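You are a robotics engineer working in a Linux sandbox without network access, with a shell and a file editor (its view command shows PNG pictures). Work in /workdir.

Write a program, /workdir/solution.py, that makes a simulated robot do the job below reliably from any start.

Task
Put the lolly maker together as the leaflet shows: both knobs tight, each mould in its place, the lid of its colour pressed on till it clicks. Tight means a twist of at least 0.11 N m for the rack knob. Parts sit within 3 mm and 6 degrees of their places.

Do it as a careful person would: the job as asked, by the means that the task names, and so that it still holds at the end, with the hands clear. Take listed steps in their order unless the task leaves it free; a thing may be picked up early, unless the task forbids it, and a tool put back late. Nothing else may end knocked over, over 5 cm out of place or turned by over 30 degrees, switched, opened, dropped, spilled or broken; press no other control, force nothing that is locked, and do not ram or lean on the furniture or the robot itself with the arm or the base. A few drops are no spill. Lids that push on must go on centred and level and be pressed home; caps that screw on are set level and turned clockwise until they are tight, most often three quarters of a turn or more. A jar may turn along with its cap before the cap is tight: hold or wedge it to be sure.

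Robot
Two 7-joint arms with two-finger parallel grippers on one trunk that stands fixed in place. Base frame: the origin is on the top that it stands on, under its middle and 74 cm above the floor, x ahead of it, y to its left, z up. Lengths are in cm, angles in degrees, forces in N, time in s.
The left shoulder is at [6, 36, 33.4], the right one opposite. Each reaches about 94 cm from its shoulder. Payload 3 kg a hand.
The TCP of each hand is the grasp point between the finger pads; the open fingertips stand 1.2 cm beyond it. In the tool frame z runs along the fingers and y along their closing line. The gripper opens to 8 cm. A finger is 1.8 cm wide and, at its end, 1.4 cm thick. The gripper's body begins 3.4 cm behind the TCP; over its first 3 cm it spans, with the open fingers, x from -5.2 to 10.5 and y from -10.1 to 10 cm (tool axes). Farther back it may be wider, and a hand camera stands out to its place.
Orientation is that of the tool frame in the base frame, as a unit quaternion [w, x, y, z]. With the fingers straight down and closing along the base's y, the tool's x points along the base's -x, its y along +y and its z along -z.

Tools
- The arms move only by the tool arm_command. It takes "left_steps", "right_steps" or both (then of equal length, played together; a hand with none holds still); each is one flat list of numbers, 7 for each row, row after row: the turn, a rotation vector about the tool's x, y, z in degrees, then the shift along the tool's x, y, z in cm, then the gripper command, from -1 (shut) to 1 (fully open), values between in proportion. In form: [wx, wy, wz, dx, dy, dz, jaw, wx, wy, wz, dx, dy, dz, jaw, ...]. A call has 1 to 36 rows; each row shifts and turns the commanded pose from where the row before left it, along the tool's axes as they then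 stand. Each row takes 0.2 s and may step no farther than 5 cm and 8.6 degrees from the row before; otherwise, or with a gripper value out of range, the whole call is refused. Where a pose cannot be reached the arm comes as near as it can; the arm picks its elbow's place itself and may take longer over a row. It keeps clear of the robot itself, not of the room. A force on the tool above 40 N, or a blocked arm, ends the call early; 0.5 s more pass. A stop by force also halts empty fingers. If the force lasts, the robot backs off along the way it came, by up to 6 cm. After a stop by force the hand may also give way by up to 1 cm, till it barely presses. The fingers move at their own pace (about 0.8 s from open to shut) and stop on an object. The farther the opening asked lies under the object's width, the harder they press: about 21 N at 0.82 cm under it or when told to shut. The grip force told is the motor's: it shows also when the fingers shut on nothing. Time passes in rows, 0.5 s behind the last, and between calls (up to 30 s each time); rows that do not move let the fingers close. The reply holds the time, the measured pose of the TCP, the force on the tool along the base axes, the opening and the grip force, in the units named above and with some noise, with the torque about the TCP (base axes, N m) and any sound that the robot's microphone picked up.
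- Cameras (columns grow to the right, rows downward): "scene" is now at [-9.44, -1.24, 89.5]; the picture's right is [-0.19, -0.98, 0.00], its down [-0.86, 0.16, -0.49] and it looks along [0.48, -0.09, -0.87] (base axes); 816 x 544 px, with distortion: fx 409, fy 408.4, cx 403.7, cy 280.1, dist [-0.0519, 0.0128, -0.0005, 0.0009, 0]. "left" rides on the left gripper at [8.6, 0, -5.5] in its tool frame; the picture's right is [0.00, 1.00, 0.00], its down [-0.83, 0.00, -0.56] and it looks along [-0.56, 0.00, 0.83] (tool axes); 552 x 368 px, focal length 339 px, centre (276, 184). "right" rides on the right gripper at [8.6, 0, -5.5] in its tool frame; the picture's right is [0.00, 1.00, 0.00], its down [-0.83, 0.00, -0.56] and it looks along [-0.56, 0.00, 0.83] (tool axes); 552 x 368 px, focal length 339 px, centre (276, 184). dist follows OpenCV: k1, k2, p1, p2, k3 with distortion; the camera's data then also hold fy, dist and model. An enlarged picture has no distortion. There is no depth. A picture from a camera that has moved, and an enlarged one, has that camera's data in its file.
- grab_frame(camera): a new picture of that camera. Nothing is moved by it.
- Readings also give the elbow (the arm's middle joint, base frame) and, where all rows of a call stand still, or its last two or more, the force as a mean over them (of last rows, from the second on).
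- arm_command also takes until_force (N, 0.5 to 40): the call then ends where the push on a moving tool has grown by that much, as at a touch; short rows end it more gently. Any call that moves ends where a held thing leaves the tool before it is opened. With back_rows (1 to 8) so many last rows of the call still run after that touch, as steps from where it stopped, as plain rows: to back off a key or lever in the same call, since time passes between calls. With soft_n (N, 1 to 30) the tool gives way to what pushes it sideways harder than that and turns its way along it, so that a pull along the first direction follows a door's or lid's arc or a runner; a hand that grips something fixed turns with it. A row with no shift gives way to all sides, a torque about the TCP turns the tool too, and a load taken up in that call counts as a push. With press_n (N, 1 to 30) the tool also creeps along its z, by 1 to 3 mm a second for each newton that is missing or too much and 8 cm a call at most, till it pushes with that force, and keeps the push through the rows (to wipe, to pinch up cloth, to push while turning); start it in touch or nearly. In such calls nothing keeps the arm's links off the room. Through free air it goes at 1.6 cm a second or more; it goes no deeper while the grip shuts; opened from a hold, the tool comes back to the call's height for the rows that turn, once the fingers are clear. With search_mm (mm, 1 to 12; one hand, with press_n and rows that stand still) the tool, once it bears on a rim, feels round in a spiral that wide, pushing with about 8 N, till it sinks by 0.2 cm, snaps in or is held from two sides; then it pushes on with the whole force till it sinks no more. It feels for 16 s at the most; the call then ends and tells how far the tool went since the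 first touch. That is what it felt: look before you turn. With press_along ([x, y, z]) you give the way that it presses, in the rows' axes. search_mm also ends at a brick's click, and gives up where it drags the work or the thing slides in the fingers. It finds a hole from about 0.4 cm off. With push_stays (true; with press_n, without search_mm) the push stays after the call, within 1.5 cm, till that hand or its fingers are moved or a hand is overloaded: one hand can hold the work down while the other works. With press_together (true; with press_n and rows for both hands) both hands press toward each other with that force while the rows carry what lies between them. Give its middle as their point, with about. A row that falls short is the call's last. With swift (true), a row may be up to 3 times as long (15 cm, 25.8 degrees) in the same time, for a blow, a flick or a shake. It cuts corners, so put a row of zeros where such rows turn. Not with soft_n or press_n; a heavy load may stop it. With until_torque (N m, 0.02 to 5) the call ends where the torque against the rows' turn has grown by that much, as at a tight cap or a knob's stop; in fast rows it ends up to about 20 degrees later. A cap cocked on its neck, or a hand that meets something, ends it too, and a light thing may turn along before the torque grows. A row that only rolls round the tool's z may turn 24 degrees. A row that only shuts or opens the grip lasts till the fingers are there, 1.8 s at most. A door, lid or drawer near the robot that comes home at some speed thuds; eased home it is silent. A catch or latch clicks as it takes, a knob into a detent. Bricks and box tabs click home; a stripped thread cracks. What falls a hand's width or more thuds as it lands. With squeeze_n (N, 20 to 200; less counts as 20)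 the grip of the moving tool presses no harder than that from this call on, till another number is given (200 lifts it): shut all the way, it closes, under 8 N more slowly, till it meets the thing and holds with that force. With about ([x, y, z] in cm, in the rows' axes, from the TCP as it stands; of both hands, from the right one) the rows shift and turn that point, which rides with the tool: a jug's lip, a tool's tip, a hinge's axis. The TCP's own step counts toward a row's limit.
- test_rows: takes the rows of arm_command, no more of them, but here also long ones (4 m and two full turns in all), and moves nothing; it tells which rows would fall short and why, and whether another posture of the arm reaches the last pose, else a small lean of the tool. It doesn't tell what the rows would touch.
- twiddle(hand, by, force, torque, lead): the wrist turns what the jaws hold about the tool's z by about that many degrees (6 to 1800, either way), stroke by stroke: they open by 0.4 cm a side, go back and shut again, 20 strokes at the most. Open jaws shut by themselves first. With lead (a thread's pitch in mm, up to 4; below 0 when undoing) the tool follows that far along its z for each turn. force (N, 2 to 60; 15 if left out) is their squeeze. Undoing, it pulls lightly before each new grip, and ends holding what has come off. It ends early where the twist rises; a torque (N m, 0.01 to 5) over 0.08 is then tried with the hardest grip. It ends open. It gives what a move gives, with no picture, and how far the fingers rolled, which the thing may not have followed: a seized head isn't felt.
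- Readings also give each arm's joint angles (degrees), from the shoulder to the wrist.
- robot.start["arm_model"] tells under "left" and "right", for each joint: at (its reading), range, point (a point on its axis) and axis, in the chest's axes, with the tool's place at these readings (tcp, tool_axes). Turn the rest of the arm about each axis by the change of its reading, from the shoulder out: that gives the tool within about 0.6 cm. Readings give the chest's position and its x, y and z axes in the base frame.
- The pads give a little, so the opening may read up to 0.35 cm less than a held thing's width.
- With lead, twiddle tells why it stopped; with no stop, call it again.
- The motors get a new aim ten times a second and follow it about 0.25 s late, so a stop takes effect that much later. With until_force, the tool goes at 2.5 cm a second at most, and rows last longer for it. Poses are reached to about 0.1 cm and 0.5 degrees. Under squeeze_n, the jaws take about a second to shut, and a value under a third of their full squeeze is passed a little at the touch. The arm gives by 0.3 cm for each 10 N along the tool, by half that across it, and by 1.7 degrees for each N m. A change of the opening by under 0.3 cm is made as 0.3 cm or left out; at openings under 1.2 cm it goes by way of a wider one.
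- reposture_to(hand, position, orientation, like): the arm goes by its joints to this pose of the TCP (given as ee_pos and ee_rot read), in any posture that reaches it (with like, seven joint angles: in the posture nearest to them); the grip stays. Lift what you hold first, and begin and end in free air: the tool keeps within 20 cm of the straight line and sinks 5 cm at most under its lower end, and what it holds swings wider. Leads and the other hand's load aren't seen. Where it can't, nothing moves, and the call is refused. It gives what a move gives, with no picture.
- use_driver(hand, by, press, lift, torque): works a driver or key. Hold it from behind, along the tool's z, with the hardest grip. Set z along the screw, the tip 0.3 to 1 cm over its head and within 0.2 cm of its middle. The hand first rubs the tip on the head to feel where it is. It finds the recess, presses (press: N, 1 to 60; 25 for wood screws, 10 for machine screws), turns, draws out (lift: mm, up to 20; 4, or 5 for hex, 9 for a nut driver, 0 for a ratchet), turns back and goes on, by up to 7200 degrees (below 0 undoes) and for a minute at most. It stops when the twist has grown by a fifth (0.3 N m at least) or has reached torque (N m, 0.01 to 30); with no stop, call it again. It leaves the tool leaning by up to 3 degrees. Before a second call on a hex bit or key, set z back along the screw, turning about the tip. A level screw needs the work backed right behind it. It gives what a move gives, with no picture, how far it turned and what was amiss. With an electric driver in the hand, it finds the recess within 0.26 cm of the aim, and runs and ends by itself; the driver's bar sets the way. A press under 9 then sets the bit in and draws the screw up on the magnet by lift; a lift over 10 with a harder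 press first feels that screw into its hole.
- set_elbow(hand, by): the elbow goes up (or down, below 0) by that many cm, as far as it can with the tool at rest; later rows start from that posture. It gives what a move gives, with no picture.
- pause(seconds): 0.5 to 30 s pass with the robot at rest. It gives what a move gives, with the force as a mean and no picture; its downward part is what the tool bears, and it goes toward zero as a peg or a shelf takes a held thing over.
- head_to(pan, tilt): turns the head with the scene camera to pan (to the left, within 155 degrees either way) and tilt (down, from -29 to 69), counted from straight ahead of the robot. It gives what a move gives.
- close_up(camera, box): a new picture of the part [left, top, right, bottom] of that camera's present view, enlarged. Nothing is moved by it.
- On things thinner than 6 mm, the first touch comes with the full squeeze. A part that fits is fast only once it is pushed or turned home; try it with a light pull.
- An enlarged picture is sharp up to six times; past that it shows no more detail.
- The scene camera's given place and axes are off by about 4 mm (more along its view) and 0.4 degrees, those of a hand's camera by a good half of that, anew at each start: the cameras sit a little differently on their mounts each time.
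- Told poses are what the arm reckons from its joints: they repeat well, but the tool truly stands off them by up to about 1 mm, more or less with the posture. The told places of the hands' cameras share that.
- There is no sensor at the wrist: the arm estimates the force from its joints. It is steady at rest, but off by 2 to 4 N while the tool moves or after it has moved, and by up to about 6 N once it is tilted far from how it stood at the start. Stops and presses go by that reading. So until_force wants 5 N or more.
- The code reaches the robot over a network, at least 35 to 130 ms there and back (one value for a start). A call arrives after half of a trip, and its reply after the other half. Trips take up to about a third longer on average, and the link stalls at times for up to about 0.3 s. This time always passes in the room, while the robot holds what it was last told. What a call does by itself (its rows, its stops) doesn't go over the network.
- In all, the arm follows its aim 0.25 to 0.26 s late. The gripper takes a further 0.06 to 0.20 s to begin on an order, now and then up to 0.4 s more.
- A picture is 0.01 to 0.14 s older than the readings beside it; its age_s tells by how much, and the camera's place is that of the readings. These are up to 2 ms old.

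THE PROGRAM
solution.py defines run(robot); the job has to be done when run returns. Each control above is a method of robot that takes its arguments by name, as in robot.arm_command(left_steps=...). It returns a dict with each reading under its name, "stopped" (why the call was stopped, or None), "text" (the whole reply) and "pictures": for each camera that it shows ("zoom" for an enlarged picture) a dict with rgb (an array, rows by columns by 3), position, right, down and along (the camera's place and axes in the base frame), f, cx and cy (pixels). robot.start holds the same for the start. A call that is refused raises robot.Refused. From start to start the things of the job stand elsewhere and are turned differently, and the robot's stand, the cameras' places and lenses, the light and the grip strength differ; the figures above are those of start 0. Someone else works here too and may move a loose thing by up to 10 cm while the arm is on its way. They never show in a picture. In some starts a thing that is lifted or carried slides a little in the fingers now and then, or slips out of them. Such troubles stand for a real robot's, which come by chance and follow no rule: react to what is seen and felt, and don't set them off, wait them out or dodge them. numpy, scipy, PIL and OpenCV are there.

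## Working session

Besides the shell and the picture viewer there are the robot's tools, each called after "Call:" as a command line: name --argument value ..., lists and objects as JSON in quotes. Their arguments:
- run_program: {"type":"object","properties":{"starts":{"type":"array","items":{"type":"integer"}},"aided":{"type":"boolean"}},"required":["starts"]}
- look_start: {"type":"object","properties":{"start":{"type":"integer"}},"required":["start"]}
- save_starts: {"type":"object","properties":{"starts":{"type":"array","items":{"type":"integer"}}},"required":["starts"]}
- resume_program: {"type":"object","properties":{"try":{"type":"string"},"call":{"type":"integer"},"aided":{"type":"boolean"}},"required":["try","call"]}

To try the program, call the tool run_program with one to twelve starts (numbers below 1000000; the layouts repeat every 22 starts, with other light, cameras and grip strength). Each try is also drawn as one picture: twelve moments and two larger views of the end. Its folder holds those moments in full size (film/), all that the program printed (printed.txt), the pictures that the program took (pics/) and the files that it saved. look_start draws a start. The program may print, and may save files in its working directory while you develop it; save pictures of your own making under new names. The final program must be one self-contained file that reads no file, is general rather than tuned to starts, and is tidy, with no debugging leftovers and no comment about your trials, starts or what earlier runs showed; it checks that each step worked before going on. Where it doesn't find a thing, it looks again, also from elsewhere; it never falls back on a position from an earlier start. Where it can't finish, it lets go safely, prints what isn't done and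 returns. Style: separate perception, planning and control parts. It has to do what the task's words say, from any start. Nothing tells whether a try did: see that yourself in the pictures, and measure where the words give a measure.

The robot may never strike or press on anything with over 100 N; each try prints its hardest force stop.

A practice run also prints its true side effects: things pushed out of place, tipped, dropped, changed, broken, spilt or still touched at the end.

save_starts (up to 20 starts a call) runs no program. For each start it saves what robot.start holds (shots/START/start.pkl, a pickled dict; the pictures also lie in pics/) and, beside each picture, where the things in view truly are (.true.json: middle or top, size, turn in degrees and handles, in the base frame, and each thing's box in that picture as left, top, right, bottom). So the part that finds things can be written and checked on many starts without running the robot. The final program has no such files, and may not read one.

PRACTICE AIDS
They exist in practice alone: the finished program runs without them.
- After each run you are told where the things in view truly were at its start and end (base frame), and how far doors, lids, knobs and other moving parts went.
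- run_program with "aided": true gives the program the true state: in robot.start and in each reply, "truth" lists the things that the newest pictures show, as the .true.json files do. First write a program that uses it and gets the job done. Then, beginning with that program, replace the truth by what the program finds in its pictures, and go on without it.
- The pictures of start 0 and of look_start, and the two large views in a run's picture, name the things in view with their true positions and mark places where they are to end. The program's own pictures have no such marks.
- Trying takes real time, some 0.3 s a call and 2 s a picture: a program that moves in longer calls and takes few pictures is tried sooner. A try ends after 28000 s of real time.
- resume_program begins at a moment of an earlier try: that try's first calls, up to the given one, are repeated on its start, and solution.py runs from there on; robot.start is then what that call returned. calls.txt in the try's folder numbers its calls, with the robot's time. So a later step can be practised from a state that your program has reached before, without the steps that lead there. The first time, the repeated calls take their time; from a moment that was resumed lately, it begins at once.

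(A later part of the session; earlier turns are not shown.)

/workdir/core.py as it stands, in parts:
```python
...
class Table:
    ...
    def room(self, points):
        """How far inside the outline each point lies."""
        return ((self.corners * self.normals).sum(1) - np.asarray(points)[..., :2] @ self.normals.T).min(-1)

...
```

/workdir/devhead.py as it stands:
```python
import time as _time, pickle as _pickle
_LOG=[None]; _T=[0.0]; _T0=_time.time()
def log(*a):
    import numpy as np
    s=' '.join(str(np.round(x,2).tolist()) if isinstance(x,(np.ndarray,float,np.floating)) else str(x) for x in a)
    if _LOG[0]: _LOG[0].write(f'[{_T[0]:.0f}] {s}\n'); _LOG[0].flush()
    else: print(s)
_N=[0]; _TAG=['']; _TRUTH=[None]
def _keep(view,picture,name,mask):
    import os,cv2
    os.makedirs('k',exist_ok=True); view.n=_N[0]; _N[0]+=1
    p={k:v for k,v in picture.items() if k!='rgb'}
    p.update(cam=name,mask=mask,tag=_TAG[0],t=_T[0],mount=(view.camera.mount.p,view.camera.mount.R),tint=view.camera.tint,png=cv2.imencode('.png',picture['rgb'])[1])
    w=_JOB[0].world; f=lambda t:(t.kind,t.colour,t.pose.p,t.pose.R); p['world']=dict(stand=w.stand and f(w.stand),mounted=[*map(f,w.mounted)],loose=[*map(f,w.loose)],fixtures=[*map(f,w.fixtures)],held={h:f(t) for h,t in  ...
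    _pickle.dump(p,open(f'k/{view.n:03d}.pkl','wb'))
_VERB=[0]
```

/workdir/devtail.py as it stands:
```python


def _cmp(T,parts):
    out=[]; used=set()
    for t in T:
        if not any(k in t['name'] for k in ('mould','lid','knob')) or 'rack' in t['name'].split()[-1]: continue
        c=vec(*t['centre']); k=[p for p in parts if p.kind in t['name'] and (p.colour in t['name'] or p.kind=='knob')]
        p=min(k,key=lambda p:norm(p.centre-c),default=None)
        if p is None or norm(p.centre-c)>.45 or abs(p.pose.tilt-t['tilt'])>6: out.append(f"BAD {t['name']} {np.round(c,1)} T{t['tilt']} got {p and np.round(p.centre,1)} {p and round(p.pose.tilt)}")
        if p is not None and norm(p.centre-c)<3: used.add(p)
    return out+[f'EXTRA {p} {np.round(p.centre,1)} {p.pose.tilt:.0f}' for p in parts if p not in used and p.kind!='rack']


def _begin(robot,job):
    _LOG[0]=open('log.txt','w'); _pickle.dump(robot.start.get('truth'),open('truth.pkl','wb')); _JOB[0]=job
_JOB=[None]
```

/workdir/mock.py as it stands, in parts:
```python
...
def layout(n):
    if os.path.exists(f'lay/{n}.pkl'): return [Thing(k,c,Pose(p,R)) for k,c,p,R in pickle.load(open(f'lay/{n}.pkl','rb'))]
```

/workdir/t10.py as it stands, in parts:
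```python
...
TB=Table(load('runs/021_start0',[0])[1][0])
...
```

```bash
cd /workdir; sed -n 228,262p runs/042_start234/log.txt | cut -c1-200; cat src/40_scout.py
```

```text
[495]     rolled 2.44 [-0.01, 0.02, -0.06] [-0.4, 0.9, 0.0] [1.1, -0.5, 2.8] -0.25 [-7.0, 32.0, 50.0, 137.0, -51.0, 31.0, -90.0]
[496]     rolled 2.44 [0.02, 0.01, -0.06] [0.1, 1.4, -0.2] [0.9, -0.4, 3.1] -0.25 [-4.0, 30.0, 47.0, 138.0, -48.0, 30.0, -74.0]
[496]     rolled 2.44 [0.02, 0.02, -0.06] [-0.7, 0.8, -0.5] [1.2, -0.5, 2.3] -0.04 [-2.0, 29.0, 45.0, 138.0, -45.0, 29.0, -57.0]
[497]     rolled 2.44 [0.02, 0.01, -0.07] [-0.3, 1.4, -0.8] [1.4, -0.5, 2.4] -0.08 [2.0, 27.0, 42.0, 138.0, -42.0, 27.0, -42.0]
[498]     rolled 2.44 [0.03, 0.01, -0.07] [-1.6, 0.8, 0.4] [1.1, -0.6, 2.4] -0.14 [5.0, 26.0, 38.0, 139.0, -38.0, 26.0, -26.0]
[499]     rolled 2.44 [0.03, 0.01, -0.05] [-1.1, 1.4, 0.5] [0.9, -0.6, 2.2] -0.07 [8.0, 24.0, 35.0, 139.0, -34.0, 25.0, -10.0]
[500]     rolled 2.44 [0.01, 0.0, -0.05] [-0.8, 0.2, -0.6] [1.2, -0.7, 2.2] -0.07 [12.0, 23.0, 32.0, 140.0, -31.0, 24.0, 5.0]
[500]     rolled 2.44 [0.01, 0.03, -0.06] [-3.8, -0.4, -0.1] [0.6, 0.0, 4.6] 0.0 [16.0, 22.0, 28.0, 140.0, -28.0, 23.0, 20.0]
[501]     rolled 2.44 [0.01, 0.04, -0.04] [-1.5, 0.7, -0.8] [1.4, -0.5, 2.1] -0.03 [20.0, 22.0, 25.0, 140.0, -24.0, 22.0, 36.0]
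[502]     rolled 2.44 [0.02, 0.03, -0.04] [-0.7, 0.6, -0.4] [1.3, -1.1, 2.6] -0.08 [24.0, 21.0, 22.0, 140.0, -20.0, 22.0, 52.0]
[503]     rolled 2.44 [0.02, 0.02, -0.09] [-1.7, -0.2, -0.4] [1.6, -1.0, 2.4] -0.18 [28.0, 20.0, 18.0, 141.0, -17.0, 21.0, 67.0]
[503]     rolled 2.44 [0.02, 0.0, -0.06] [-1.4, 0.7, -0.7] [0.9, -0.9, 1.7] -0.24 [32.0, 20.0, 14.0, 141.0, -14.0, 20.0, 83.0]
[509]   closed right gap 2.44 for 2.64 force [-0.8, 0.7, -0.6]
[510]     rolled 2.44 [-0.02, 0.0, 0.0] [-0.7, -0.1, -0.6] [0.8, -0.6, 2.2] -0.07 [-9.0, 33.0, 51.0, 137.0, -52.0, 32.0, -98.0]
[511]     rolled 2.44 [-0.03, -0.02, 0.02] [-0.7, 0.0, -0.8] [0.6, -1.0, 1.8] -0.03 [-6.0, 31.0, 49.0, 138.0, -49.0, 30.0, -82.0]
[512]     rolled 2.44 [-0.04, -0.03, -0.01] [-0.7, 0.2, -0.6] [0.3, -0.8, 1.7] -0.21 [-4.0, 30.0, 46.0, 138.0, -47.0, 29.0, -66.0]
[512]     rolled 2.44 [0.0, -0.05, -0.01] [0.9, 1.0, -0.2] [1.5, -1.1, 1.4] -0.14 [-0.0, 28.0, 43.0, 138.0, -43.0, 27.0, -50.0]
[513]     rolled 2.44 [0.01, -0.03, 0.0] [0.1, -0.1, 0.1] [2.0, -0.1, 1.1] -0.11 [3.0, 26.0, 40.0, 139.0, -40.0, 26.0, -34.0]
[514]     rolled 2.44 [-0.03, -0.01, 0.0] [-1.1, 0.4, 0.0] [1.8, -0.2, 0.4] -0.06 [7.0, 25.0, 37.0, 139.0, -36.0, 25.0, -19.0]
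[514]     rolled 2.44 [-0.07, -0.06, 0.01] [-0.8, 2.5, -0.5] [1.7, 0.0, -0.1] 0.07 [10.0, 24.0, 34.0, 140.0, -33.0, 24.0, -3.0]
[515]     rolled 2.47 [-0.1, 0.01, 0.05] [-1.2, 1.6, -0.6] [2.1, -2.2, 0.2] 0.37 [14.0, 23.0, 31.0, 140.0, -29.0, 23.0, 12.0]
[516]     rolled 2.61 [-0.1, -0.02, 0.04] [-2.2, 1.7, 0.0] [0.9, 0.8, 0.8] 0.12 [18.0, 22.0, 27.0, 140.0, -26.0, 22.0, 28.0]
[518]     arm_command STOP stopped in row 1 (left hand): the force on the tool passed its limit at 40 N (the readings are from after the stop) 
[519]   closed right gap 2.5 for 2.64 force [0.5, -0.5, -0.8]
[521]   closed right gap 2.45 for 2.64 force [-1.5, -0.1, 0.7]
[522]     rolled 2.45 [0.0, 0.02, 0.02] [-2.7, 0.6, 0.5] [1.9, 2.1, 0.8] 0.24 [22.0, 21.0, 23.0, 140.0, -21.0, 21.0, 45.0]
[523]     rolled 2.58 [0.02, -0.02, 0.01] [-1.1, -0.1, 0.9] [1.0, 1.1, 2.8] 0.17 [26.0, 20.0, 20.0, 141.0, -17.0, 21.0, 61.0]
[526]   stand [-0.11, -0.05, 0.01] 0.59 sup 0.48 0.66
[526]   seated knob [-0.02, -0.0, 0.12] tilt 0.25 sup 0.82 0.65
[530] STEP the right knob
[530] pick knob [80.7, 24.19, 1.55] tilt 0.0 left place 8 2.64 4.84 cost 4.42 [16.75, 59.04, -13.88, 54.91, 10.93, 75.1, -13.0]
[544]   confirm knob [80.7, 24.19, 1.55] shift 0.06 sup 1.0 0.98 share 0.81
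[544]      joint [80.66, 24.22, 1.55] tilt 0.0 sup 0.99
[550]   advance left short [-0.01, -0.01, 0.01] force [1.6, -0.1, 2.5]
[551]   closed left gap 2.55 for 2.64 force [1.5, -0.1, 1.6]


# ======================================================================
# The job: looking round
# ======================================================================

class Scout:
    """Moves the cameras about and keeps the world up to date."""

    def __init__(self, eyes, motion):
        self.eyes, self.motion, self.arms, self.world = eyes, motion, motion.arms, motion.world
        self.plan = None

    def look_from(self, hand, poses, costs, at=None, width=None):
        """A view from the easiest of the tool poses, as a list that is empty if none can be reached."""
        self.motion.park(other_hand(hand))
        for _, q in self.motion.choices(hand, poses, costs)[:8:3]:
            try:
                self.motion.go(hand, q)
            except Trouble as trouble:
                print(f"Looking from elsewhere: {trouble}.")
                continue
            self.arms.rest(hand)
            return [self.eyes.look(hand, at, width)]
        return []

    def handiest(self, point, distance):
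        def cost(hand):
            choices = self.motion.choices(hand, *viewpoints(point, distance, [], solids_of(self.world.standing)))
            return (choices[0][0] if choices else 99) + 200 * (hand in self.world.held)
        return min(HANDS, key=cost)

    def look_round(self, point, distance, count, earlier=(), hand=None):
        """Views of a point from different sides."""
        hand, views = hand or self.handiest(point, distance), []
        for _ in range(count):
            poses, costs = viewpoints(point, distance, [*earlier, *views], solids_of(self.world.standing))
            views += self.look_from(hand, poses, costs)
        return views

    def look_over(self, spots, distance, count, earlier=()):
        spots = [spot + 2.5 * Z for spot in spots]
        order = sorted(((self.handiest(spot, distance), spot) for spot in spots),
                       key=lambda entry: (entry[0], entry[1][1]))
        return [view for hand, spot in order
                for view in self.look_round(spot, distance, count, views_of(spot, earlier), hand)]

    def overview(self):
        for hand in HANDS:
            self.motion.park(hand)
        return self.eyes.look("scene")

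    def get_bearings(self):
        """Finds the table, the leaflet and the stand, calibrates the cameras and reads the leaflet."""
        world = self.world
        _TAG[0] = "wide"  #DEV
        views = [self.overview()]
        world.table = Table(views[0])
        guess = find_large("leaflet", views, world.table)
        if guess:
            views += self.look_round((guess.thing.pose @ LEAFLET_FACE)((0, LEAFLET_SIZE[1] / 2, 0)), 50, 2)
        for spacing in (None, 30):
            if spacing:
                views += self.look_over(world.table.grid(spacing, 8), 52, 1)
            leaflet = find_large("leaflet", views, world.table)
            stand = leaflet and find_large("stand", views, world.table, [leaflet.thing])
            if stand and stand.good and leaflet.support > 0.35:
                break
        if not stand:
            raise Trouble("the leaflet or the stand is not to be found")
        log("leaflet", leaflet.thing.pose.p, leaflet.thing.pose.yaw, leaflet.support, "stand", stand.thing.pose.p, stand.thing.pose.yaw, stand.support)  #DEV
        world.leaflet, world.stand, world.ceiling = leaflet.thing, stand.thing, CLUTTER_TOP
        world.keep_out = [*world.table.beyond(world.leaflet.pose.R[:, 1]), LEAFLET_GUARD.moved(world.leaflet.pose)]
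        _TAG[0] = "cal"  #DEV
        views = self.calibrate("left") + self.calibrate("right")
        self.calibrate_scene()
        _TAG[0] = "leaflet"  #DEV
        self.find_front(views)
        self.read_leaflet()

    def calibrate(self, hand):
        """Learns how a hand's camera sits on its mount, from views of the stand on several sides."""
        world, camera = self.world, self.eyes.cameras[hand]
        for _ in range(3):
            middle, yaw = world.stand.pose.p, world.stand.pose.yaw
            views = []
            for heading, elevation, distance, aside in ((45, 56, 28, 9), (45, 56, 28, -9), (110, 50, 28, 0),
                                                        (200, 80, 36, 0), (290, 54, 27, 0)):
                target = middle + aside * direction(yaw + 135)
                poses = [viewing(target, yaw + heading + more, elevation, distance + farther)
                         for more in (0, -20, 20) for farther in (0, 4, 8)]
                views += self.look_from(hand, poses, np.arange(len(poses)) * 0.7, middle, 36)
            found = fit(world.stand, views, (3, 3, 0.05, 0.05, 0.05, 40), (1.2, 0.8, 0.5, 0.3, 0.2, 0.12, 0.1),
                        learn=camera)
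            log("calibrated", hand, len(views), found.thing.pose.p, found.thing.pose.yaw, found.support, camera.mount.p, rotvec(camera.mount.R))  #DEV
            if found.support > 0.8 and len(views) > 3:
                self.put_stand(found.thing.pose)
                camera.slack = 0.07
                return views
            camera.mount = Pose()
            self.find_stand([self.overview()])
        return views

    def calibrate_scene(self):
        self.overview()
        view, stand = self.eyes.look("scene", self.world.stand.centre, 40), self.world.stand
        found = fit(stand, [view], (0.03,) * 6, (2.6, 1.8, 1.2, 0.8, 0.5, 0.3, 0.2), learn=view.camera)
        log("scene", view.camera.mount.p, rotvec(view.camera.mount.R), found.support)  #DEV
        if found.good:
            view.camera.slack = 0.25
        else:
            view.camera.mount = Pose()

    def put_stand(self, pose):
        """Notes where the stand is; its front is taken to face much as before."""
        before = self.world.stand.pose.yaw
        self.world.stand = self.world.stand.at(flat_pose(*pose.p[:2], 0, before + (pose.yaw - before + 90) % 180 - 90))

    def fit_stand(self, views):
        world = self.world
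        held = [world.in_hand(hand, self.arms.pose(hand)) for hand in world.held]
        found = fit(world.stand, views, (0.6, 0.6, 0.02, 0.01, 0.01, 3), around=world.loose + held,
                    attached=world.mounted)
        log("  stand", found.thing.pose.p - world.stand.pose.p, found.thing.pose.yaw - world.stand.pose.yaw, "sup", found.support, found.seen)  #DEV
        return found

    def check_stand(self, view):
        """Corrects the stand's place from a hand's view; if that is blocked, the scene camera tells if it has moved."""
        stand, found = self.world.stand, self.fit_stand([view])
        if found.seen > 0.1:
            moved = found.support < min(0.1 + found.seen, 0.4)
            if not moved:
                self.put_stand(found.thing.pose)
        else:
            found = self.fit_stand([self.eyes.look("scene", stand.centre, 40)])
            moved = found.seen > 0.2 and (found.support < 0.3 or norm(found.thing.centre - stand.centre) > 0.6)
        if moved:
            raise Trouble("the stand is not where it was")

    def find_stand(self, views):
        """Finds the stand, wherever it has got to."""
        world = self.world
        found = self.fit_stand(views_of(world.stand.centre, views))
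        if found.support < 0.5:
            kind, height = ("rack", POST_TOP) if world.has_rack else ("stand", 0.0)
            found = find_large(kind, views, world.table, [world.leaflet], (height,))
        if found:
            self.put_stand(found.thing.pose)

    def find_front(self, views):
        """Turns the stand's frame so that its front, the side with the blue stripe, faces along -y."""
        world = self.world
        side = stripe_side(world.stand, views)
        for hand, heading in itertools.product(HANDS, (90, 270)):
            if side:
                break
            middle, yaw = world.stand.pose.p, world.stand.pose.yaw
            poses = [viewing(middle, yaw + heading, 38, distance) for distance in (28, 34, 40)]
            views += self.look_from(hand, poses, (0, 1, 2), middle, 28)
            side = stripe_side(world.stand, views)
        if not side:
            side = -np.sign(world.leaflet.pose.R[:, 1] @ world.stand.pose.R[:, 1])
            print("The stand's stripe does not show; its front is taken to face the way the leaflet does.")
        if side > 0:
            world.stand = world.stand.at(world.stand.pose @ flat_pose(0, 0, 0, 180))

    def read_leaflet(self):
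        world = self.world
        left, right, bottom, top = PLAN_PANEL
        for hand, distance in itertools.product(HANDS[::-1], (36, 46)):
            panel = (world.leaflet.pose @ LEAFLET_FACE)(((left + right) / 2, (bottom + top) / 2, 0))
            ways = [(aside, elevation) for aside in (0, -25, 25) for elevation in (45, 55, 65)]
            poses = [viewing(panel, world.leaflet.pose.yaw + 90 + aside, elevation, distance)
                     for aside, elevation in ways]
            for view in self.look_from(hand, poses, np.arange(len(ways)) * 0.2):
                found = fit(world.leaflet, [view], (1, 1, 0.02, 0.01, 0.01, 2), (1.2, 0.8, 0.5, 0.3))
                self.plan = read_plan(self.eyes.look(hand, panel, 24), found.thing)
                log("plan", self.plan, found.support, found.thing.pose.p, found.thing.pose.yaw)  #DEV
                if self.plan:
                    return
        raise Trouble("the leaflet cannot be read")

    def missing(self):
        """How many of the job's things are not accounted for."""
        wanted = {("rack", None): 1, ("knob", None): len(STUDS)}
        wanted.update({(kind, colour): self.plan.count(colour) for kind in ("mould", "lid") for colour in COLOURS})
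        return sum(max(number - self.world.count(*key), 0) for key, number in wanted.items())

    def lacks_knob_on_rack(self):
        """Whether a knob is missing that might be on the rack, where its colour does not give it away."""
        return self.world.has_rack and self.world.count("knob") < len(STUDS)

    def survey(self, doubtful=(), thorough=False):
        """Looks at the doubtful places and wherever something new shows; if thorough, all over the table too."""
        world = self.world
        _TAG[0] = "survey"  #DEV
        views = [view for point in doubtful for view in self.look_round(point, 24, 2)]
        wide = self.overview()
        places = coloured_places(wide, world.table, world.others())
        extent = np.vstack([places, world.stand.centre, *(thing.centre for thing in world.loose)])
        scene = self.eyes.look("scene", (extent.min(0) + extent.max(0)) / 2, 1.1 * norm(np.ptp(extent, axis=0)) + 20)
        views = [scene] + views + self.look_over(spots_covering(places, 12), 32, 2, views)
        self.take_stock(views)
        for sweep in (False, True, False)[:3 if thorough else 1]:
            if self.missing():
                if sweep:
                    spots = spots_covering(unseen_places(views, world.table, world.standing), 13)
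                else:
                    places = np.vstack([coloured_places(view, world.table, world.others()) for view in views])
                    spots = spots_covering(places, 9)[:4] + [world.stand.centre] * self.lacks_knob_on_rack()
                log("missing", self.missing(), "sweep", sweep, np.array(spots))  #DEV
                views += self.look_over(spots, 38 if sweep else 26, 1 if sweep else 2, views)
                self.take_stock(views)

    def take_stock(self, views):
        """Renews the world from views of the table."""
        world = self.world
        self.find_stand(views)
        self.find_fixtures(views)
        world.mounted = [thing for thing in world.mounted if not is_gone(world.on_stand(thing), views, world.standing)]
        racks = [thing for thing in world.loose if thing.kind == "rack"]
        remembered = [thing for thing in world.loose
                      if thing not in racks and not (thing.kind == "knob" and world.is_on_stand(thing))]
        world.loose = []
        if not world.count("rack"):
            world.loose += find_rack(views, world.table, world.leaflet) or racks
        world.loose += find_parts(views, world.table, world.others(), remembered)
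        for knob in knobs_on_rack(world.stand, views) if self.lacks_knob_on_rack() else ():
            if all(norm(knob.centre - other.centre) > 2 for other in world.others() if other.kind == "knob"):
                world.loose.append(knob)
        for t in world.fixtures + world.loose: log("  stock", t, t.centre, "tilt", t.pose.tilt, "head", heading_of(t.pose.axis) if t.pose.tilt > 10 else t.pose.yaw)  #DEV
        log("mounted", len(world.mounted), "loose", len(world.loose))  #DEV

    def find_fixtures(self, views):
        """Finds the lids' holders on their tray, and the other tray; what the views show badly stays as it was."""
        world, fixtures = self.world, []
        for k, kind in enumerate(("holders", "tray")):
            found = find_large(kind, views, world.table, [world.leaflet, *fixtures])
            before = world.fixtures[2 * k:2 * k + 1]
            if found and not (before and (not found.good or norm(found.thing.centre - before[0].centre) < 1.5)):
                before = [found.thing]
            for thing in before:
                fixtures += [thing, *(other.at(thing.pose) for other in ATTACHED.get(kind, ()))]
        world.fixtures = fixtures

    def confirm(self, thing, hand, strict):
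        """Looks at a loose thing from the hand that is about to take it, and returns it as it is now known."""
        world = self.world
        _TAG[0] = "confirm"  #DEV
        view = self.eyes.look(hand, thing.centre, 34 if thing.kind == "rack" else 18)
        around = world.others(thing)
        alone = fit(thing, [view], (0.5, 0.5, 0.5, 5, 5, 5), around=around)
        shift = norm(np.cross(alone.thing.centre - thing.centre, unit(thing.centre - view.pose.p)))
        log("  confirm", thing, thing.centre, "shift", shift, "sup", alone.support, alone.seen, "share", explained(thing, [view], [evidence(view, thing.colour)])[1])  #DEV
        if is_gone(alone.thing, [view]) or (strict and alone.seen > 0.25 and (shift > 0.6 or alone.support < 0.45)):
            raise Trouble(f"the {thing} is not where it was")
        found = refine(thing, [view, *thing.views], around, (0.5, 0.5, 0.5, 8, 8, 8))
        log("     joint", found.thing.centre, "tilt", found.thing.pose.tilt, "sup", found.support)  #DEV
        if found.support < 0.3:
            return thing
        world.loose[world.loose.index(thing)] = found.thing
        return found.thing

    def check_held(self, hand, views):
        """Corrects how the thing lies in the hand."""
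        world, tool = self.world, self.arms.pose(hand)
        thing = world.in_hand(hand, tool)
        found = find_held(thing, tool, views, world.others())
        log("  held", tool.local(found.thing.centre) - tool.local(thing.centre), rotvec(tool.R.T @ found.thing.pose.R @ thing.pose.R.T @ tool.R), "sup", found.support, found.seen, "gap", self.arms.gap(hand))  #DEV
        if found.support > 0.4:
            world.held[hand] = thing.at(tool.inverse() @ found.thing.pose)

    def check_seated(self, thing, hand):
        """Looks at a thing of the stand from a hand above it, and returns how high over its place it is."""
        world = self.world
        _TAG[0] = "seated"  #DEV
        view = self.eyes.look(hand)
        self.check_stand(view)
        expected = world.on_stand(thing)
        around = world.loose + [world.stand] + [world.on_stand(other) for other in world.mounted if other is not thing]
        freedom = (0.3, 0.3, 1, 3, 3, 3) if thing.kind == "rack" else UPRIGHT_ON_STAND
        found = best_fit(fit(expected.at(expected.pose.shifted(height * Z)), [view], freedom, around=around)
                         for height in ((0, THREAD_START) if thing.kind == "knob" else (0,)))
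        log("  seated", thing, found.thing.centre - expected.centre, "tilt", found.thing.pose.tilt, "sup", found.support, found.seen)  #DEV
        if is_gone(found.thing, [view]) or (found.seen > 0.2 and found.support < 0.3) or found.thing.pose.tilt > 3:
            raise Trouble(f"the {thing} does not sit in its place")
        return found.thing.centre[2] - expected.centre[2]

    def is_lifted(self, mould, hand):
        """Whether a mould has come up with the lid that the hand has lifted."""
        _TAG[0] = "lifted"  #DEV
        lid = self.world.in_hand(hand, self.arms.pose(hand))
        return not shows_mouth(self.world.on_stand(mould), lid, self.eyes.look(hand))
```

```bash
cd /workdir; cat t10.py | head -40; grep -n "def direction" -A4 src/00_base.py; grep -n "class Table" -A45 src/12_search.py
```

```text
from off import *
import core,mock,sys
TB=Table(load('runs/021_start0',[0])[1][0])
def setup(n):
    T=mock.layout(n); S=mock.Sim(n,T); A=Arms(S); W=World(); W.table=TB; W.leaflet,W.stand=T[:2]; W.fixtures=T[2:5]; W.loose=T[6:]; W.ceiling=CLUTTER_TOP; W.keep_out=[*TB.beyond(W.leaflet.pose.R[:,1]),LEAFLET_GUARD.moved(W.leaflet.pose)]
    M=Motion(A,W); P=Planner(M)
    for h in HANDS: A.reply[h+'_joint angles']=M.PARKED
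    return T,A,W,M,P
def why(n,xy,alone=False):
    T,A,W,M,P=setup(n); t=min(W.loose,key=lambda t:norm(t.centre[:2]-xy))
    if alone: W.loose=[t]
    F=axis_pose(t.pose.p,t.pose.axis); G=[g for g in GRIPS[t.kind] if (F.R@g.tool.axis)[2]<-.62]; tools=[F@g.tool for g in G]; th=W.others()
    c=squeeze_cost(tools,[g.gap for g in G],Z,solids_of(x for x in th if x.kind!='tray'),solids_of(x for x in th if x.kind=='tray')); ok=np.flatnonzero(np.isfinite(c))
    print(n,t,t.centre,'tilt',round(t.pose.tilt),'head',round(heading_of(t.pose.axis)),len(G),'free',len(ok),sorted({(G[k].lean,G[k].width) for k in ok}))
    for h in HANDS if len(ok) else ():
        sp=M.space(h,M.PARKED); p,r=np.array([tools[k].p for k in ok]),np.array([tools[k].R for k in ok]); sd=sp.chain.seeds(p,r,M.PARKED); i=np.repeat(np.arange(len(ok)),sd.shape[1])
        q,s=sp.chain.solve(p[i],r[i],sd.reshape(-1,7)); q,i=q[s],i[s]
        if len(q):
            room,mar=sp.rooms(q,False)[0],sp.chain.margin(q); k=np.argmax(np.minimum(room*2,mar)); print('  ',h,'ik',len(q),'best',G[ok[i[k]]].lean,q[k].round(),'room',room[k].round(1),'margin',mar[k].round(1),'hover',P._hover(sp,q[k:k+1],Z)[1])
    r=P.pick(t); print('   pick',r and (r.hand,r.grip.use,r.grip.lean,r.grip.width,round(r.cost,1),r.way.round(1),r.q.round()))
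61:def direction(heading, tilt=90.0):
62-    """The unit vector that leans from the vertical by tilt, toward heading."""
63-    return turn(Z, heading) @ turn(Y, tilt) @ Z
64-
65-
10:class Table:
11-    """The table's outline: the rectangle round the green that the scene camera sees."""
12-
13-    def __init__(self, view):
14-        green = cv2.morphologyEx((view.map("table") > 0.6) * view.open, cv2.MORPH_OPEN, np.ones((5, 5), np.uint8))
15-        _, labels, stats, _ = cv2.connectedComponentsWithStats(green)
16-        areas = stats[:, cv2.CC_STAT_AREA] * (np.arange(len(stats)) > 0)
17-        rows, columns = np.nonzero(areas[labels] > 0.1 * areas.max())
18-        if not len(rows):
19-            raise Trouble("the table does not show")
20-        points = view.on_level(np.column_stack([columns, rows]), 0)[:, :2]
21-        self.corners = cv2.convexHull(cv2.boxPoints(cv2.minAreaRect(points.astype(np.float32))))[:, 0].astype(float)
22-        edges = np.roll(self.corners, -1, 0) - self.corners
23-        self.normals = unit(np.stack([edges[:, 1], -edges[:, 0]], 1))
24-
25-    def room(self, points):
26-        """How far inside the outline each point lies."""
27-        return ((self.corners * self.normals).sum(1) - np.asarray(points)[..., :2] @ self.normals.T).min(-1)
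28-
29-    def beyond(self, way):
30-        """Boxes to keep out of past the edge that faces this way: low furniture may adjoin, with tall things on it."""
31-        k = (self.normals @ way[:2]).argmax()
32-        edge = flat_pose(*self.corners[k], 0, heading_of(self.normals[k]))
33-        return [box_between((past, -150, 0), (past + 40, 150, height)).moved(edge)
34-                for past, height in ((2, 19), (9, 40))]
35-
36-    def grid(self, spacing, margin):
37-        ticks = [np.arange(low, high, spacing) for low, high in zip(self.corners.min(0), self.corners.max(0))]
38-        points = lattice(*ticks, [0.0])
39-        return points[self.room(points) > margin]
40-
41-
42-def coloured_places(view, table, known):
43-    """The places on the table where the view shows a part's colour that no known thing accounts for."""
44-    coloured = (sum(view.map(colour) for colour in PART_COLOURS) > 0.6) * unaccounted(view, known)
45-    rows, columns = np.nonzero(cv2.erode(coloured, np.ones((3, 3), np.uint8)))
46-    points = view.on_level(np.column_stack([columns, rows]), 3.0)
47-    points = np.unique(np.rint(points[(table.room(points) > -1) & (points[:, 0] > 0)] / 3), axis=0) * 3
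48-    return points * (1, 1, 0)
49-
50-
51-def unseen_places(views, table, standing):
52-    """The free places on the table of which none of the views gives a near look."""
53-    places = table.grid(5, 1) + Z
54-    places = places[(distance_to(solids_of(standing), places + Z) > 0.5) & (places[:, 0] > 0)]
55-    for view in views:
```

```bash
cd /workdir; cat > t50.py <<'E'
from t10 import *
for n in range(22):
    T=mock.layout(n)
    print(n,[(t.kind[0]+t.colour[0],round(float(TB.room(t.centre)),1)) for t in sorted(T[6:],key=lambda t:TB.room(t.centre)) if TB.room(t.centre)<9])
E
OMP_NUM_THREADS=1 python t50.py
```

```text
0 [('mr', 1.1), ('ly', 2.2), ('my', 4.5), ('mg', 5.1), ('kb', 5.2), ('kb', 7.6), ('my', 8.4)]
1 [('mr', 2.5), ('mg', 2.7), ('kb', 4.6), ('my', 5.2), ('my', 8.7)]
2 [('mg', 0.7), ('kb', 2.4), ('mr', 2.9), ('my', 3.5), ('my', 8.9)]
3 [('kb', 4.8), ('my', 5.3), ('kb', 7.6)]
4 [('mr', 1.2), ('kb', 3.6), ('mg', 8.3), ('mg', 8.4), ('my', 8.9)]
5 [('ly', 1.1), ('kb', 3.5), ('my', 4.1), ('kb', 4.5), ('mg', 6.3), ('mg', 7.1)]
6 [('ly', 0.9), ('kb', 2.0), ('mr', 2.4), ('my', 5.9), ('my', 8.0), ('mg', 8.2)]
7 [('my', -0.8), ('kb', 2.4), ('mr', 3.0), ('kb', 3.3), ('mg', 5.4), ('mg', 9.0)]
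8 [('mg', 2.5), ('ly', 2.7), ('my', 3.4), ('kb', 4.5), ('kb', 5.4), ('mg', 7.7)]
9 [('mg', 0.2), ('kb', 1.6), ('mg', 3.5), ('kb', 5.2), ('my', 6.9), ('ly', 7.2), ('mr', 8.2), ('my', 8.7)]
10 [('mr', 1.9), ('mg', 6.2), ('mg', 7.7), ('my', 8.9)]
11 [('kb', 1.9), ('kb', 2.6), ('mr', 6.4), ('my', 8.4)]
12 [('lg', 1.5), ('ly', 3.3), ('my', 5.0), ('kb', 7.2), ('mg', 7.4), ('my', 8.7), ('kb', 8.8)]
13 [('mr', 0.6), ('kb', 2.1), ('mg', 2.8), ('mg', 3.2), ('ly', 8.3)]
14 [('mg', 1.1), ('mr', 1.4)]
15 [('mr', 8.0)]
16 [('lg', 0.4), ('mg', 1.7), ('kb', 2.7), ('my', 4.6), ('my', 5.5)]
17 [('mr', 0.1), ('ly', 0.1), ('kb', 1.1), ('my', 3.3), ('mg', 8.1)]
18 [('kb', 2.1), ('mg', 2.6), ('mr', 2.8), ('kb', 3.5)]
19 [('mg', 1.1), ('mg', 3.0), ('lg', 6.0), ('my', 7.5), ('mr', 8.2)]
20 [('mr', 0.7), ('kb', 1.0), ('kb', 3.0), ('my', 6.2)]
21 [('my', 3.4), ('kb', 5.5), ('mr', 7.1), ('mg', 7.7)]
```

```bash
cd /workdir; cat build.py; ./build.py final; awk 'length>120{print FILENAME": "FNR": "length}' solution.py; wc -l solution.py; python -m pyflakes solution.py 2>&1 | head; grep -n "DEV\|log(\|_TAG\|_T\[\|_keep\|_begin\|open(" solution.py | head; sed -n 1,60p solution.py; ./build.py d0.py; cat d0.py | head -20
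```

```text
#!/usr/bin/env python3
# build.py [dev-suffix-file | final]
import sys,glob,re
src=''.join(open(f).read() for f in sorted(glob.glob('/workdir/src/*.py')))
if len(sys.argv)>1 and sys.argv[1]=='final':
    src=''.join(l for l in src.splitlines(True) if '#DEV' not in l)
    open('/workdir/solution.py','w').write(src)
else:
    src=open('/workdir/devhead.py').read()+src
    src+=open('/workdir/devtail.py').read(); open('/workdir/core.py','w').write(src)
    if len(sys.argv)>1: open('/workdir/solution.py','w').write(src+open(sys.argv[1]).read())
2825 solution.py
python3.13: No module named pyflakes
348:            "bright": np.log(val + 0.03) / 0.45,
349:            "any": np.log(smooth + 0.03) / 0.45}
"""Puts the lolly maker together: rack, two knobs, six moulds, six lids.

Lengths are in cm, angles in degrees and forces in N, in the robot's base frame.
The file has five parts: geometry, perception, planning, control and the job.
"""
import copy
import itertools
from dataclasses import dataclass, field, replace
from functools import cache, cached_property

import cv2
import numpy as np
from scipy import ndimage
from scipy.linalg import block_diag
from scipy.spatial.transform import Rotation

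# ======================================================================
# Geometry
# ======================================================================

X, Y, Z = np.eye(3)
HANDS = ("left", "right")


class Trouble(Exception):
    """A step did not work; the caller may look again and retry."""


MISHAPS = (Trouble, ValueError, IndexError, cv2.error)    # the latter come of pictures that show too little


def vec(*values):
    return np.array(values, float)


def norm(v):
    return np.linalg.norm(v, axis=-1)


def unit(v):
    return v / np.maximum(norm(v), 1e-9)[..., None]


def turn(axis, degrees):
    return Rotation.from_rotvec(np.multiply(axis, degrees), degrees=True).as_matrix()


def rotvec(rot):
    return Rotation.from_matrix(rot).as_rotvec(degrees=True)


def angle_between(a, b):
    return np.degrees(np.arccos(np.clip(np.sum(unit(a) * unit(b), -1), -1, 1)))


def swing(a, b):
    """The shortest rotation that takes direction a to direction b."""
    return turn(unit(np.cross(a, b) + 1e-9 * X), angle_between(a, b))
```

```bash
cd /workdir; cp -r src src_ctx14; tail -5 solution.py
```

```text
def _begin(robot,job):
    _LOG[0]=open('log.txt','w'); _pickle.dump(robot.start.get('truth'),open('truth.pkl','wb')); _JOB[0]=job
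_JOB=[None]
```

Call:
run_program --starts '[221,228,229,230,233,235,237]'

```text
start 221: the program ran to its end; ended at 1305 s after 1029 calls; force stops 0; side effects: none; picture: runs/043_start221/film.png
truly, at the start (base frame, cm): lolly stand middle [45.8, 3.1, 3.0], turned 54.0 degrees; mould rack middle [20.9, -16.0, 2.2], turned 46.0 degrees; red lolly mould middle [26.9, -23.4, 4.1], turned 46.0 degrees; yellow lolly mould middle [34.9, -26.2, 4.1], turned -125.0 degrees; green lolly mould middle [32.5, -37.0, 3.3], turned 146.0 degrees; green lolly mould middle [60.1, 0.1, 3.3], turned -100.0 degrees; red lolly mould middle [52.3, -17.4, 3.3], turned 140.0 degrees; yellow lolly mould middle [45.3, -20.7, 3.3], turned 8.0 degrees; rack knob middle [54.0, 29.0, 0.8], turned 47.0 degrees; rack knob middle [77.3, 10.6, 1.6], turned 119.0 degrees; red lolly lid middle [71.4, 22.6, 5.5], turned 45.0 degrees; yellow lolly lid middle [62.3, 34.6, 2.2], turned -39.0 degrees; green lolly lid middle [71.4, 33.2, 5.5], turned 45.0 degrees; green lolly lid middle [82.0, 39.4, 2.3], turned 51.0 degrees; red lolly lid middle [66.1, 27.9, 5.5], turned 45.0 degrees; yellow lolly lid middle [76.7, 27.9, 5.5], turned 45.0 degrees
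truly, at the end (base frame, cm): lolly stand middle [46.6, 5.0, 3.0], turned 53.0 degrees; mould rack middle [46.7, 5.0, 4.4], turned 53.0 degrees; red lolly mould middle [49.1, 3.3, 4.1], turned 147.0 degrees; yellow lolly mould middle [52.4, 7.8, 4.1], turned -61.0 degrees; green lolly mould middle [45.6, -1.1, 4.1], turned 75.0 degrees; green lolly mould middle [47.7, 11.1, 4.1], turned -82.0 degrees; red lolly mould middle [41.0, 2.1, 4.1], turned -119.0 degrees; yellow lolly mould middle [44.4, 6.7, 4.1], turned 85.0 degrees; rack knob middle [40.2, -3.6, 5.5], turned -114.0 degrees; rack knob middle [53.1, 13.7, 5.5], turned 39.0 degrees; red lolly lid middle [49.1, 3.3, 6.7], turned -3.0 degrees; yellow lolly lid middle [52.4, 7.8, 6.7], turned -146.0 degrees; green lolly lid middle [47.7, 11.1, 6.7], turned 27.0 degrees; green lolly lid middle [45.6, -1.1, 6.7], turned 55.0 degrees; red lolly lid middle [41.0, 2.1, 6.7], turned -81.0 degrees; yellow lolly lid middle [44.4, 6.7, 6.7], turned -1.0 degrees
Trouble with the right knob: the stand is not where it was.
The lolly maker is put together.

start 228: the program ran to its end; ended at 1500 s after 1138 calls; force stops 0; side effects: none; picture: runs/043_start228/film.png
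truly, at the start (base frame, cm): lolly stand middle [42.7, 6.2, 3.0], turned 66.0 degrees; mould rack middle [20.1, -13.2, 2.2], turned 46.0 degrees; red lolly mould middle [28.9, -17.8, 4.1], turned -167.0 degrees; yellow lolly mould middle [38.4, -17.2, 4.1], turned 46.0 degrees; green lolly mould middle [41.1, -28.7, 3.3], turned -157.0 degrees; green lolly mould middle [52.0, -10.5, 3.3], turned -155.0 degrees; red lolly mould middle [25.8, -30.3, 4.1], turned 168.0 degrees; yellow lolly mould middle [46.7, -21.8, 3.3], turned 173.0 degrees; rack knob middle [86.8, 21.2, 1.6], turned 87.0 degrees; rack knob middle [80.2, 13.2, 1.6], turned 16.0 degrees; red lolly lid middle [71.4, 22.6, 5.5], turned 45.0 degrees; yellow lolly lid middle [61.5, -8.0, 2.3], turned 107.0 degrees; green lolly lid middle [71.4, 33.2, 5.5], turned 45.0 degrees; green lolly lid middle [62.2, 12.5, 3.1], turned -91.0 degrees; red lolly lid middle [66.1, 27.9, 5.5], turned 45.0 degrees; yellow lolly lid middle [76.7, 27.9, 5.5], turned 45.0 degrees
truly, at the end (base frame, cm): lolly stand middle [42.2, 6.0, 3.0], turned 67.0 degrees; mould rack middle [42.2, 6.1, 4.4], turned 67.0 degrees; red lolly mould middle [37.5, 2.0, 4.1], turned -170.0 degrees; yellow lolly mould middle [47.2, 10.0, 4.1], turned 156.0 degrees; green lolly mould middle [42.8, -0.2, 4.1], turned -163.0 degrees; green lolly mould middle [41.9, 12.3, 4.1], turned -27.0 degrees; red lolly mould middle [44.9, 5.0, 4.1], turned 135.0 degrees; yellow lolly mould middle [39.6, 7.3, 4.1], turned -117.0 degrees; rack knob middle [46.5, 15.9, 5.5], turned 125.0 degrees; rack knob middle [38.0, -3.9, 5.5], turned -93.0 degrees; red lolly lid middle [44.9, 5.0, 6.7], turned -6.0 degrees; yellow lolly lid middle [47.2, 10.0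, 6.7], turned 137.0 degrees; green lolly lid middle [41.9, 12.3, 6.7], turned 10.0 degrees; green lolly lid middle [42.8, -0.2, 6.7], turned 164.0 degrees; red lolly lid middle [37.5, 2.0, 6.7], turned -83.0 degrees; yellow lolly lid middle [39.6, 7.3, 6.7], turned 3.0 degrees
Trouble with the green lid at the front left: the green lid slipped out of the left hand.
The lolly maker is put together.

start 229: the program ran to its end; ended at 1504 s after 1143 calls; force stops 0; side effects: none; picture: runs/043_start229/film.png
truly, at the start (base frame, cm): lolly stand middle [42.8, 5.0, 3.0], turned 63.0 degrees; mould rack middle [18.1, -16.7, 2.2], turned 56.0 degrees; red lolly mould middle [25.3, -23.1, 4.1], turned 56.0 degrees; yellow lolly mould middle [43.6, -17.4, 3.3], turned 85.0 degrees; green lolly mould middle [41.7, -31.3, 3.3], turned 177.0 degrees; green lolly mould middle [53.9, -14.5, 3.3], turned -129.0 degrees; red lolly mould middle [24.5, -37.2, 4.1], turned 150.0 degrees; yellow lolly mould middle [64.0, 0.5, 3.3], turned 173.0 degrees; rack knob middle [84.7, 13.7, 0.8], turned -160.0 degrees; rack knob middle [86.3, 20.3, 1.6], turned 70.0 degrees; red lolly lid middle [76.0, 21.3, 3.1], turned 32.0 degrees; yellow lolly lid middle [73.5, 10.4, 3.1], turned 24.0 degrees; green lolly lid middle [71.4, 33.2, 5.5], turned 45.0 degrees; green lolly lid middle [77.1, 40.4, 2.3], turned 61.0 degrees; red lolly lid middle [66.1, 27.9, 5.5], turned 45.0 degrees; yellow lolly lid middle [76.7, 27.9, 5.5], turned 45.0 degrees
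truly, at the end (base frame, cm): lolly stand middle [44.1, 7.5, 3.0], turned 64.0 degrees; mould rack middle [44.1, 7.4, 4.4], turned 64.0 degrees; red lolly mould middle [39.1, 3.7, 4.1], turned 68.0 degrees; yellow lolly mould middle [49.2, 11.3, 4.1], turned -141.0 degrees; green lolly mould middle [44.3, 1.1, 4.1], turned -83.0 degrees; green lolly mould middle [44.0, 13.7, 4.1], turned -80.0 degrees; red lolly mould middle [46.7, 6.2, 4.1], turned 138.0 degrees; yellow lolly mould middle [41.6, 8.7, 4.1], turned 164.0 degrees; rack knob middle [48.8, 17.2, 5.5], turned -86.0 degrees; rack knob middle [39.4, -2.2, 5.5], turned 132.0 degrees; red lolly lid middle [46.7, 6.2, 6.7], turned -16.0 degrees; yellow lolly lid middle [49.2, 11.3, 6.7], turned -114.0 degrees; green lolly lid middle [44.0, 13.7, 6.7], turned 19.0 degrees; green lolly lid middle [44.3, 1.1, 6.7], turned -4.0 degrees; red lolly lid middle [39.1, 3.7, 6.7], turned -66.0 degrees; yellow lolly lid middle [41.6, 8.7, 6.7], turned 3.0 degrees
Trouble with the right knob: the stand is not where it was.
The lolly maker is put together.

start 230: the program ran to its end; ended at 1527 s after 1120 calls; force stops 0; side effects: none; picture: runs/043_start230/film.png
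truly, at the start (base frame, cm): lolly stand middle [47.1, 2.4, 3.0], turned 45.0 degrees; mould rack middle [20.2, -16.5, 2.2], turned 50.0 degrees; red lolly mould middle [29.7, -19.3, 4.1], turned 61.0 degrees; yellow lolly mould middle [34.3, -14.8, 4.1], turned -132.0 degrees; green lolly mould middle [24.8, -37.7, 4.1], turned 99.0 degrees; green lolly mould middle [63.8, -0.8, 3.3], turned -144.0 degrees; red lolly mould middle [34.6, -36.1, 3.3], turned 1.0 degrees; yellow lolly mould middle [47.3, -13.4, 3.3], turned 93.0 degrees; rack knob middle [85.3, 28.2, 1.1], turned 75.0 degrees; rack knob middle [59.3, 25.7, 1.6], turned -130.0 degrees; red lolly lid middle [70.9, 22.2, 5.5], turned 44.0 degrees; yellow lolly lid middle [65.6, 39.3, 2.3], turned -105.0 degrees; green lolly lid middle [71.1, 32.8, 5.5], turned 44.0 degrees; green lolly lid middle [59.5, 33.8, 2.3], turned -143.0 degrees; red lolly lid middle [65.7, 27.6, 5.5], turned 44.0 degrees; yellow lolly lid middle [76.3, 27.5, 5.5], turned 44.0 degrees
truly, at the end (base frame, cm): lolly stand middle [47.2, 2.9, 3.0], turned 45.0 degrees; mould rack middle [47.3, 2.9, 4.4], turned 45.0 degrees; red lolly mould middle [41.3, 1.0, 4.1], turned 70.0 degrees; yellow lolly mould middle [45.3, 4.9, 4.1], turned -121.0 degrees; green lolly mould middle [45.4, -3.1, 4.1], turned 65.0 degrees; green lolly mould middle [49.2, 9.0, 4.1], turned -145.0 degrees; red lolly mould middle [49.4, 0.9, 4.1], turned 63.0 degrees; yellow lolly mould middle [53.2, 4.9, 4.1], turned 73.0 degrees; rack knob middle [39.6, -4.7, 5.5], turned -174.0 degrees; rack knob middle [54.9, 10.5, 5.5], turned 113.0 degrees; red lolly lid middle [41.3, 1.0, 6.7], turned -13.0 degrees; yellow lolly lid middle [53.2, 4.9, 6.7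], turned -34.0 degrees; green lolly lid middle [49.2, 9.0, 6.7], turned 5.0 degrees; green lolly lid middle [45.4, -3.1, 6.7], turned -64.0 degrees; red lolly lid middle [49.4, 0.9, 6.7], turned -16.0 degrees; yellow lolly lid middle [45.3, 4.9, 6.7], turned -3.0 degrees
Trouble with the yellow mould at the back middle: the yellow mould slipped out of the right hand.
The lolly maker is put together.

start 233: the program ran to its end; ended at 1477 s after 1149 calls; force stops 0; side effects: none; picture: runs/043_start233/film.png
truly, at the start (base frame, cm): lolly stand middle [48.8, 1.4, 3.0], turned 59.0 degrees; mould rack middle [21.4, -15.6, 2.2], turned 48.0 degrees; red lolly mould middle [27.0, -25.3, 4.1], turned 44.0 degrees; yellow lolly mould middle [40.6, -15.6, 4.1], turned -130.0 degrees; green lolly mould middle [52.7, -16.7, 3.3], turned -69.0 degrees; green lolly mould middle [44.7, -24.1, 1.5], turned 63.0 degrees; red lolly mould middle [37.2, -35.3, 3.3], turned 121.0 degrees; yellow lolly mould middle [32.5, -17.4, 4.1], turned 48.0 degrees; rack knob middle [76.5, 36.7, 1.6], turned -95.0 degrees; rack knob middle [64.8, -5.5, 0.8], turned 22.0 degrees; red lolly lid middle [74.7, 18.8, 2.5], turned 39.0 degrees; yellow lolly lid middle [80.0, 18.4, 3.1], turned 158.0 degrees; green lolly lid middle [72.7, 29.9, 3.1], turned -147.0 degrees; green lolly lid middle [63.4, 15.3, 5.4], turned 160.0 degrees; red lolly lid middle [66.0, 28.9, 5.5], turned 41.0 degrees; yellow lolly lid middle [78.1, 26.4, 5.5], turned 78.0 degrees
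truly, at the end (base frame, cm): lolly stand middle [48.6, 1.7, 3.0], turned 58.0 degrees; mould rack middle [48.5, 1.7, 4.4], turned 58.0 degrees; red lolly mould middle [43.2, -1.5, 4.1], turned 57.0 degrees; yellow lolly mould middle [46.2, 3.3, 4.1], turned -126.0 degrees; green lolly mould middle [49.1, 8.0, 4.1], turned -30.0 degrees; green lolly mould middle [48.1, -4.7, 4.1], turned -52.0 degrees; red lolly mould middle [51.1, 0.2, 4.1], turned 138.0 degrees; yellow lolly mould middle [54.0, 5.0, 4.1], turned 173.0 degrees; rack knob middle [54.3, 10.9, 5.5], turned 101.0 degrees; rack knob middle [42.9, -7.5, 5.5], turned 5.0 degrees; red lolly lid middle [51.1, 0.2, 6.7], turned 140.0 degrees; yellow lolly lid middle [54.0, 5.0, 6.7], turned -122.0 degrees; green lolly lid middle [48.1, -4.7, 6.7], turned -109.0 degrees; green lolly lid middle [49.1, 8.0, 6.7], turned 144.0 degrees; red lolly lid middle [43.2, -1.5, 6.7], turned -30.0 degrees; yellow lolly lid middle [46.2, 3.3, 6.7], turned 32.0 degrees
Trouble with the red lid at the front middle: the red lid slipped out of the left hand.
The lolly maker is put together.

start 235: the program ran to its end; ended at 1505 s after 1127 calls; force stops 0; side effects: none; picture: runs/043_start235/film.png
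truly, at the start (base frame, cm): lolly stand middle [46.3, 8.3, 3.0], turned 51.0 degrees; mould rack middle [18.7, -13.8, 2.2], turned 45.0 degrees; red lolly mould middle [26.3, -20.1, 4.1], turned -77.0 degrees; yellow lolly mould middle [46.5, -13.4, 3.3], turned 64.0 degrees; green lolly mould middle [11.9, -5.9, 3.3], turned -161.0 degrees; green lolly mould middle [35.9, -14.9, 4.1], turned -62.0 degrees; red lolly mould middle [33.1, -29.0, 3.3], turned 133.0 degrees; yellow lolly mould middle [39.0, -20.6, 4.1], turned 9.0 degrees; rack knob middle [59.9, 39.7, 0.8], turned 36.0 degrees; rack knob middle [71.9, 15.5, 1.6], turned 13.0 degrees; red lolly lid middle [68.8, 25.9, 5.5], turned 46.0 degrees; yellow lolly lid middle [54.6, 32.2, 2.3], turned 81.0 degrees; green lolly lid middle [68.7, 36.5, 5.5], turned 46.0 degrees; green lolly lid middle [79.9, 38.2, 2.3], turned 32.0 degrees; red lolly lid middle [63.5, 31.1, 5.5], turned 46.0 degrees; yellow lolly lid middle [74.1, 31.3, 5.5], turned 46.0 degrees
truly, at the end (base frame, cm): lolly stand middle [46.2, 8.1, 3.0], turned 51.0 degrees; mould rack middle [46.2, 8.1, 4.4], turned 51.0 degrees; red lolly mould middle [40.5, 5.6, 4.1], turned -63.0 degrees; yellow lolly mould middle [44.0, 9.9, 4.1], turned 75.0 degrees; green lolly mould middle [44.9, 2.1, 4.1], turned -121.0 degrees; green lolly mould middle [47.4, 14.3, 4.1], turned -44.0 degrees; red lolly mould middle [48.5, 6.3, 4.1], turned -160.0 degrees; yellow lolly mould middle [52.0, 10.7, 4.1], turned 127.0 degrees; rack knob middle [39.4, -0.3, 5.5], turned -158.0 degrees; rack knob middle [53.0, 16.5, 5.5], turned -86.0 degrees; red lolly lid middle [40.5, 5.6, 6.7], turned -28.0 degrees; yellow lolly lid middle [52.0, 10.7, 6.7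], turned -109.0 degrees; green lolly lid middle [47.4, 14.3, 6.7], turned 17.0 degrees; green lolly lid middle [44.9, 2.1, 6.7], turned -7.0 degrees; red lolly lid middle [48.5, 6.3, 6.7], turned -4.0 degrees; yellow lolly lid middle [44.0, 9.9, 6.7], turned 4.0 degrees
Trouble with the left knob: the left hand has missed the knob.
Trouble with the green lid at the back right: the green lid does not click.
The lolly maker is put together.

start 237: the program ran to its end; ended at 1343 s after 1056 calls; force stops 0; side effects: none; picture: runs/043_start237/film.png
truly, at the start (base frame, cm): lolly stand middle [42.0, 2.4, 3.0], turned 46.0 degrees; mould rack middle [19.5, -19.0, 2.2], turned 55.0 degrees; red lolly mould middle [26.7, -25.4, 4.1], turned 55.0 degrees; yellow lolly mould middle [45.7, -23.0, 1.5], turned -113.0 degrees; green lolly mould middle [34.3, -27.6, 4.1], turned 133.0 degrees; green lolly mould middle [52.6, -6.7, 3.3], turned -58.0 degrees; red lolly mould middle [52.8, -20.4, 3.3], turned 4.0 degrees; yellow lolly mould middle [44.5, -14.6, 1.5], turned -33.0 degrees; rack knob middle [63.0, -8.8, 0.8], turned -161.0 degrees; rack knob middle [58.9, 23.5, 1.6], turned -10.0 degrees; red lolly lid middle [71.3, 20.9, 5.5], turned 48.0 degrees; yellow lolly lid middle [86.2, 13.1, 2.3], turned 2.0 degrees; green lolly lid middle [70.7, 31.5, 5.5], turned 48.0 degrees; green lolly lid middle [76.1, 16.3, 3.1], turned 41.0 degrees; red lolly lid middle [65.7, 25.9, 5.5], turned 48.0 degrees; yellow lolly lid middle [76.3, 26.5, 5.5], turned 48.0 degrees
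truly, at the end (base frame, cm): lolly stand middle [41.5, 2.3, 3.0], turned 47.0 degrees; mould rack middle [41.5, 2.3, 4.4], turned -133.0 degrees; red lolly mould middle [43.6, 0.3, 4.1], turned 75.0 degrees; yellow lolly mould middle [47.5, 4.4, 4.1], turned -70.0 degrees; green lolly mould middle [39.8, -3.7, 4.1], turned 24.0 degrees; green lolly mould middle [43.3, 8.4, 4.1], turned 53.0 degrees; red lolly mould middle [35.7, 0.2, 4.1], turned 179.0 degrees; yellow lolly mould middle [39.3, 4.3, 4.1], turned 156.0 degrees; rack knob middle [34.1, -5.6, 5.5], turned -58.0 degrees; rack knob middle [49.0, 10.1, 5.5], turned 159.0 degrees; red lolly lid middle [35.7, 0.2, 6.7], turned -130.0 degrees; yellow lolly lid middle [47.5, 4.4, 6.7], turned -129.0 degrees; green lolly lid middle [43.3, 8.4, 6.7], turned 10.0 degrees; green lolly lid middle [39.8, -3.7, 6.7], turned -133.0 degrees; red lolly lid middle [43.6, 0.3, 6.7], turned -9.0 degrees; yellow lolly lid middle [39.3, 4.3, 6.7], turned 19.0 degrees
The lolly maker is put together.
```

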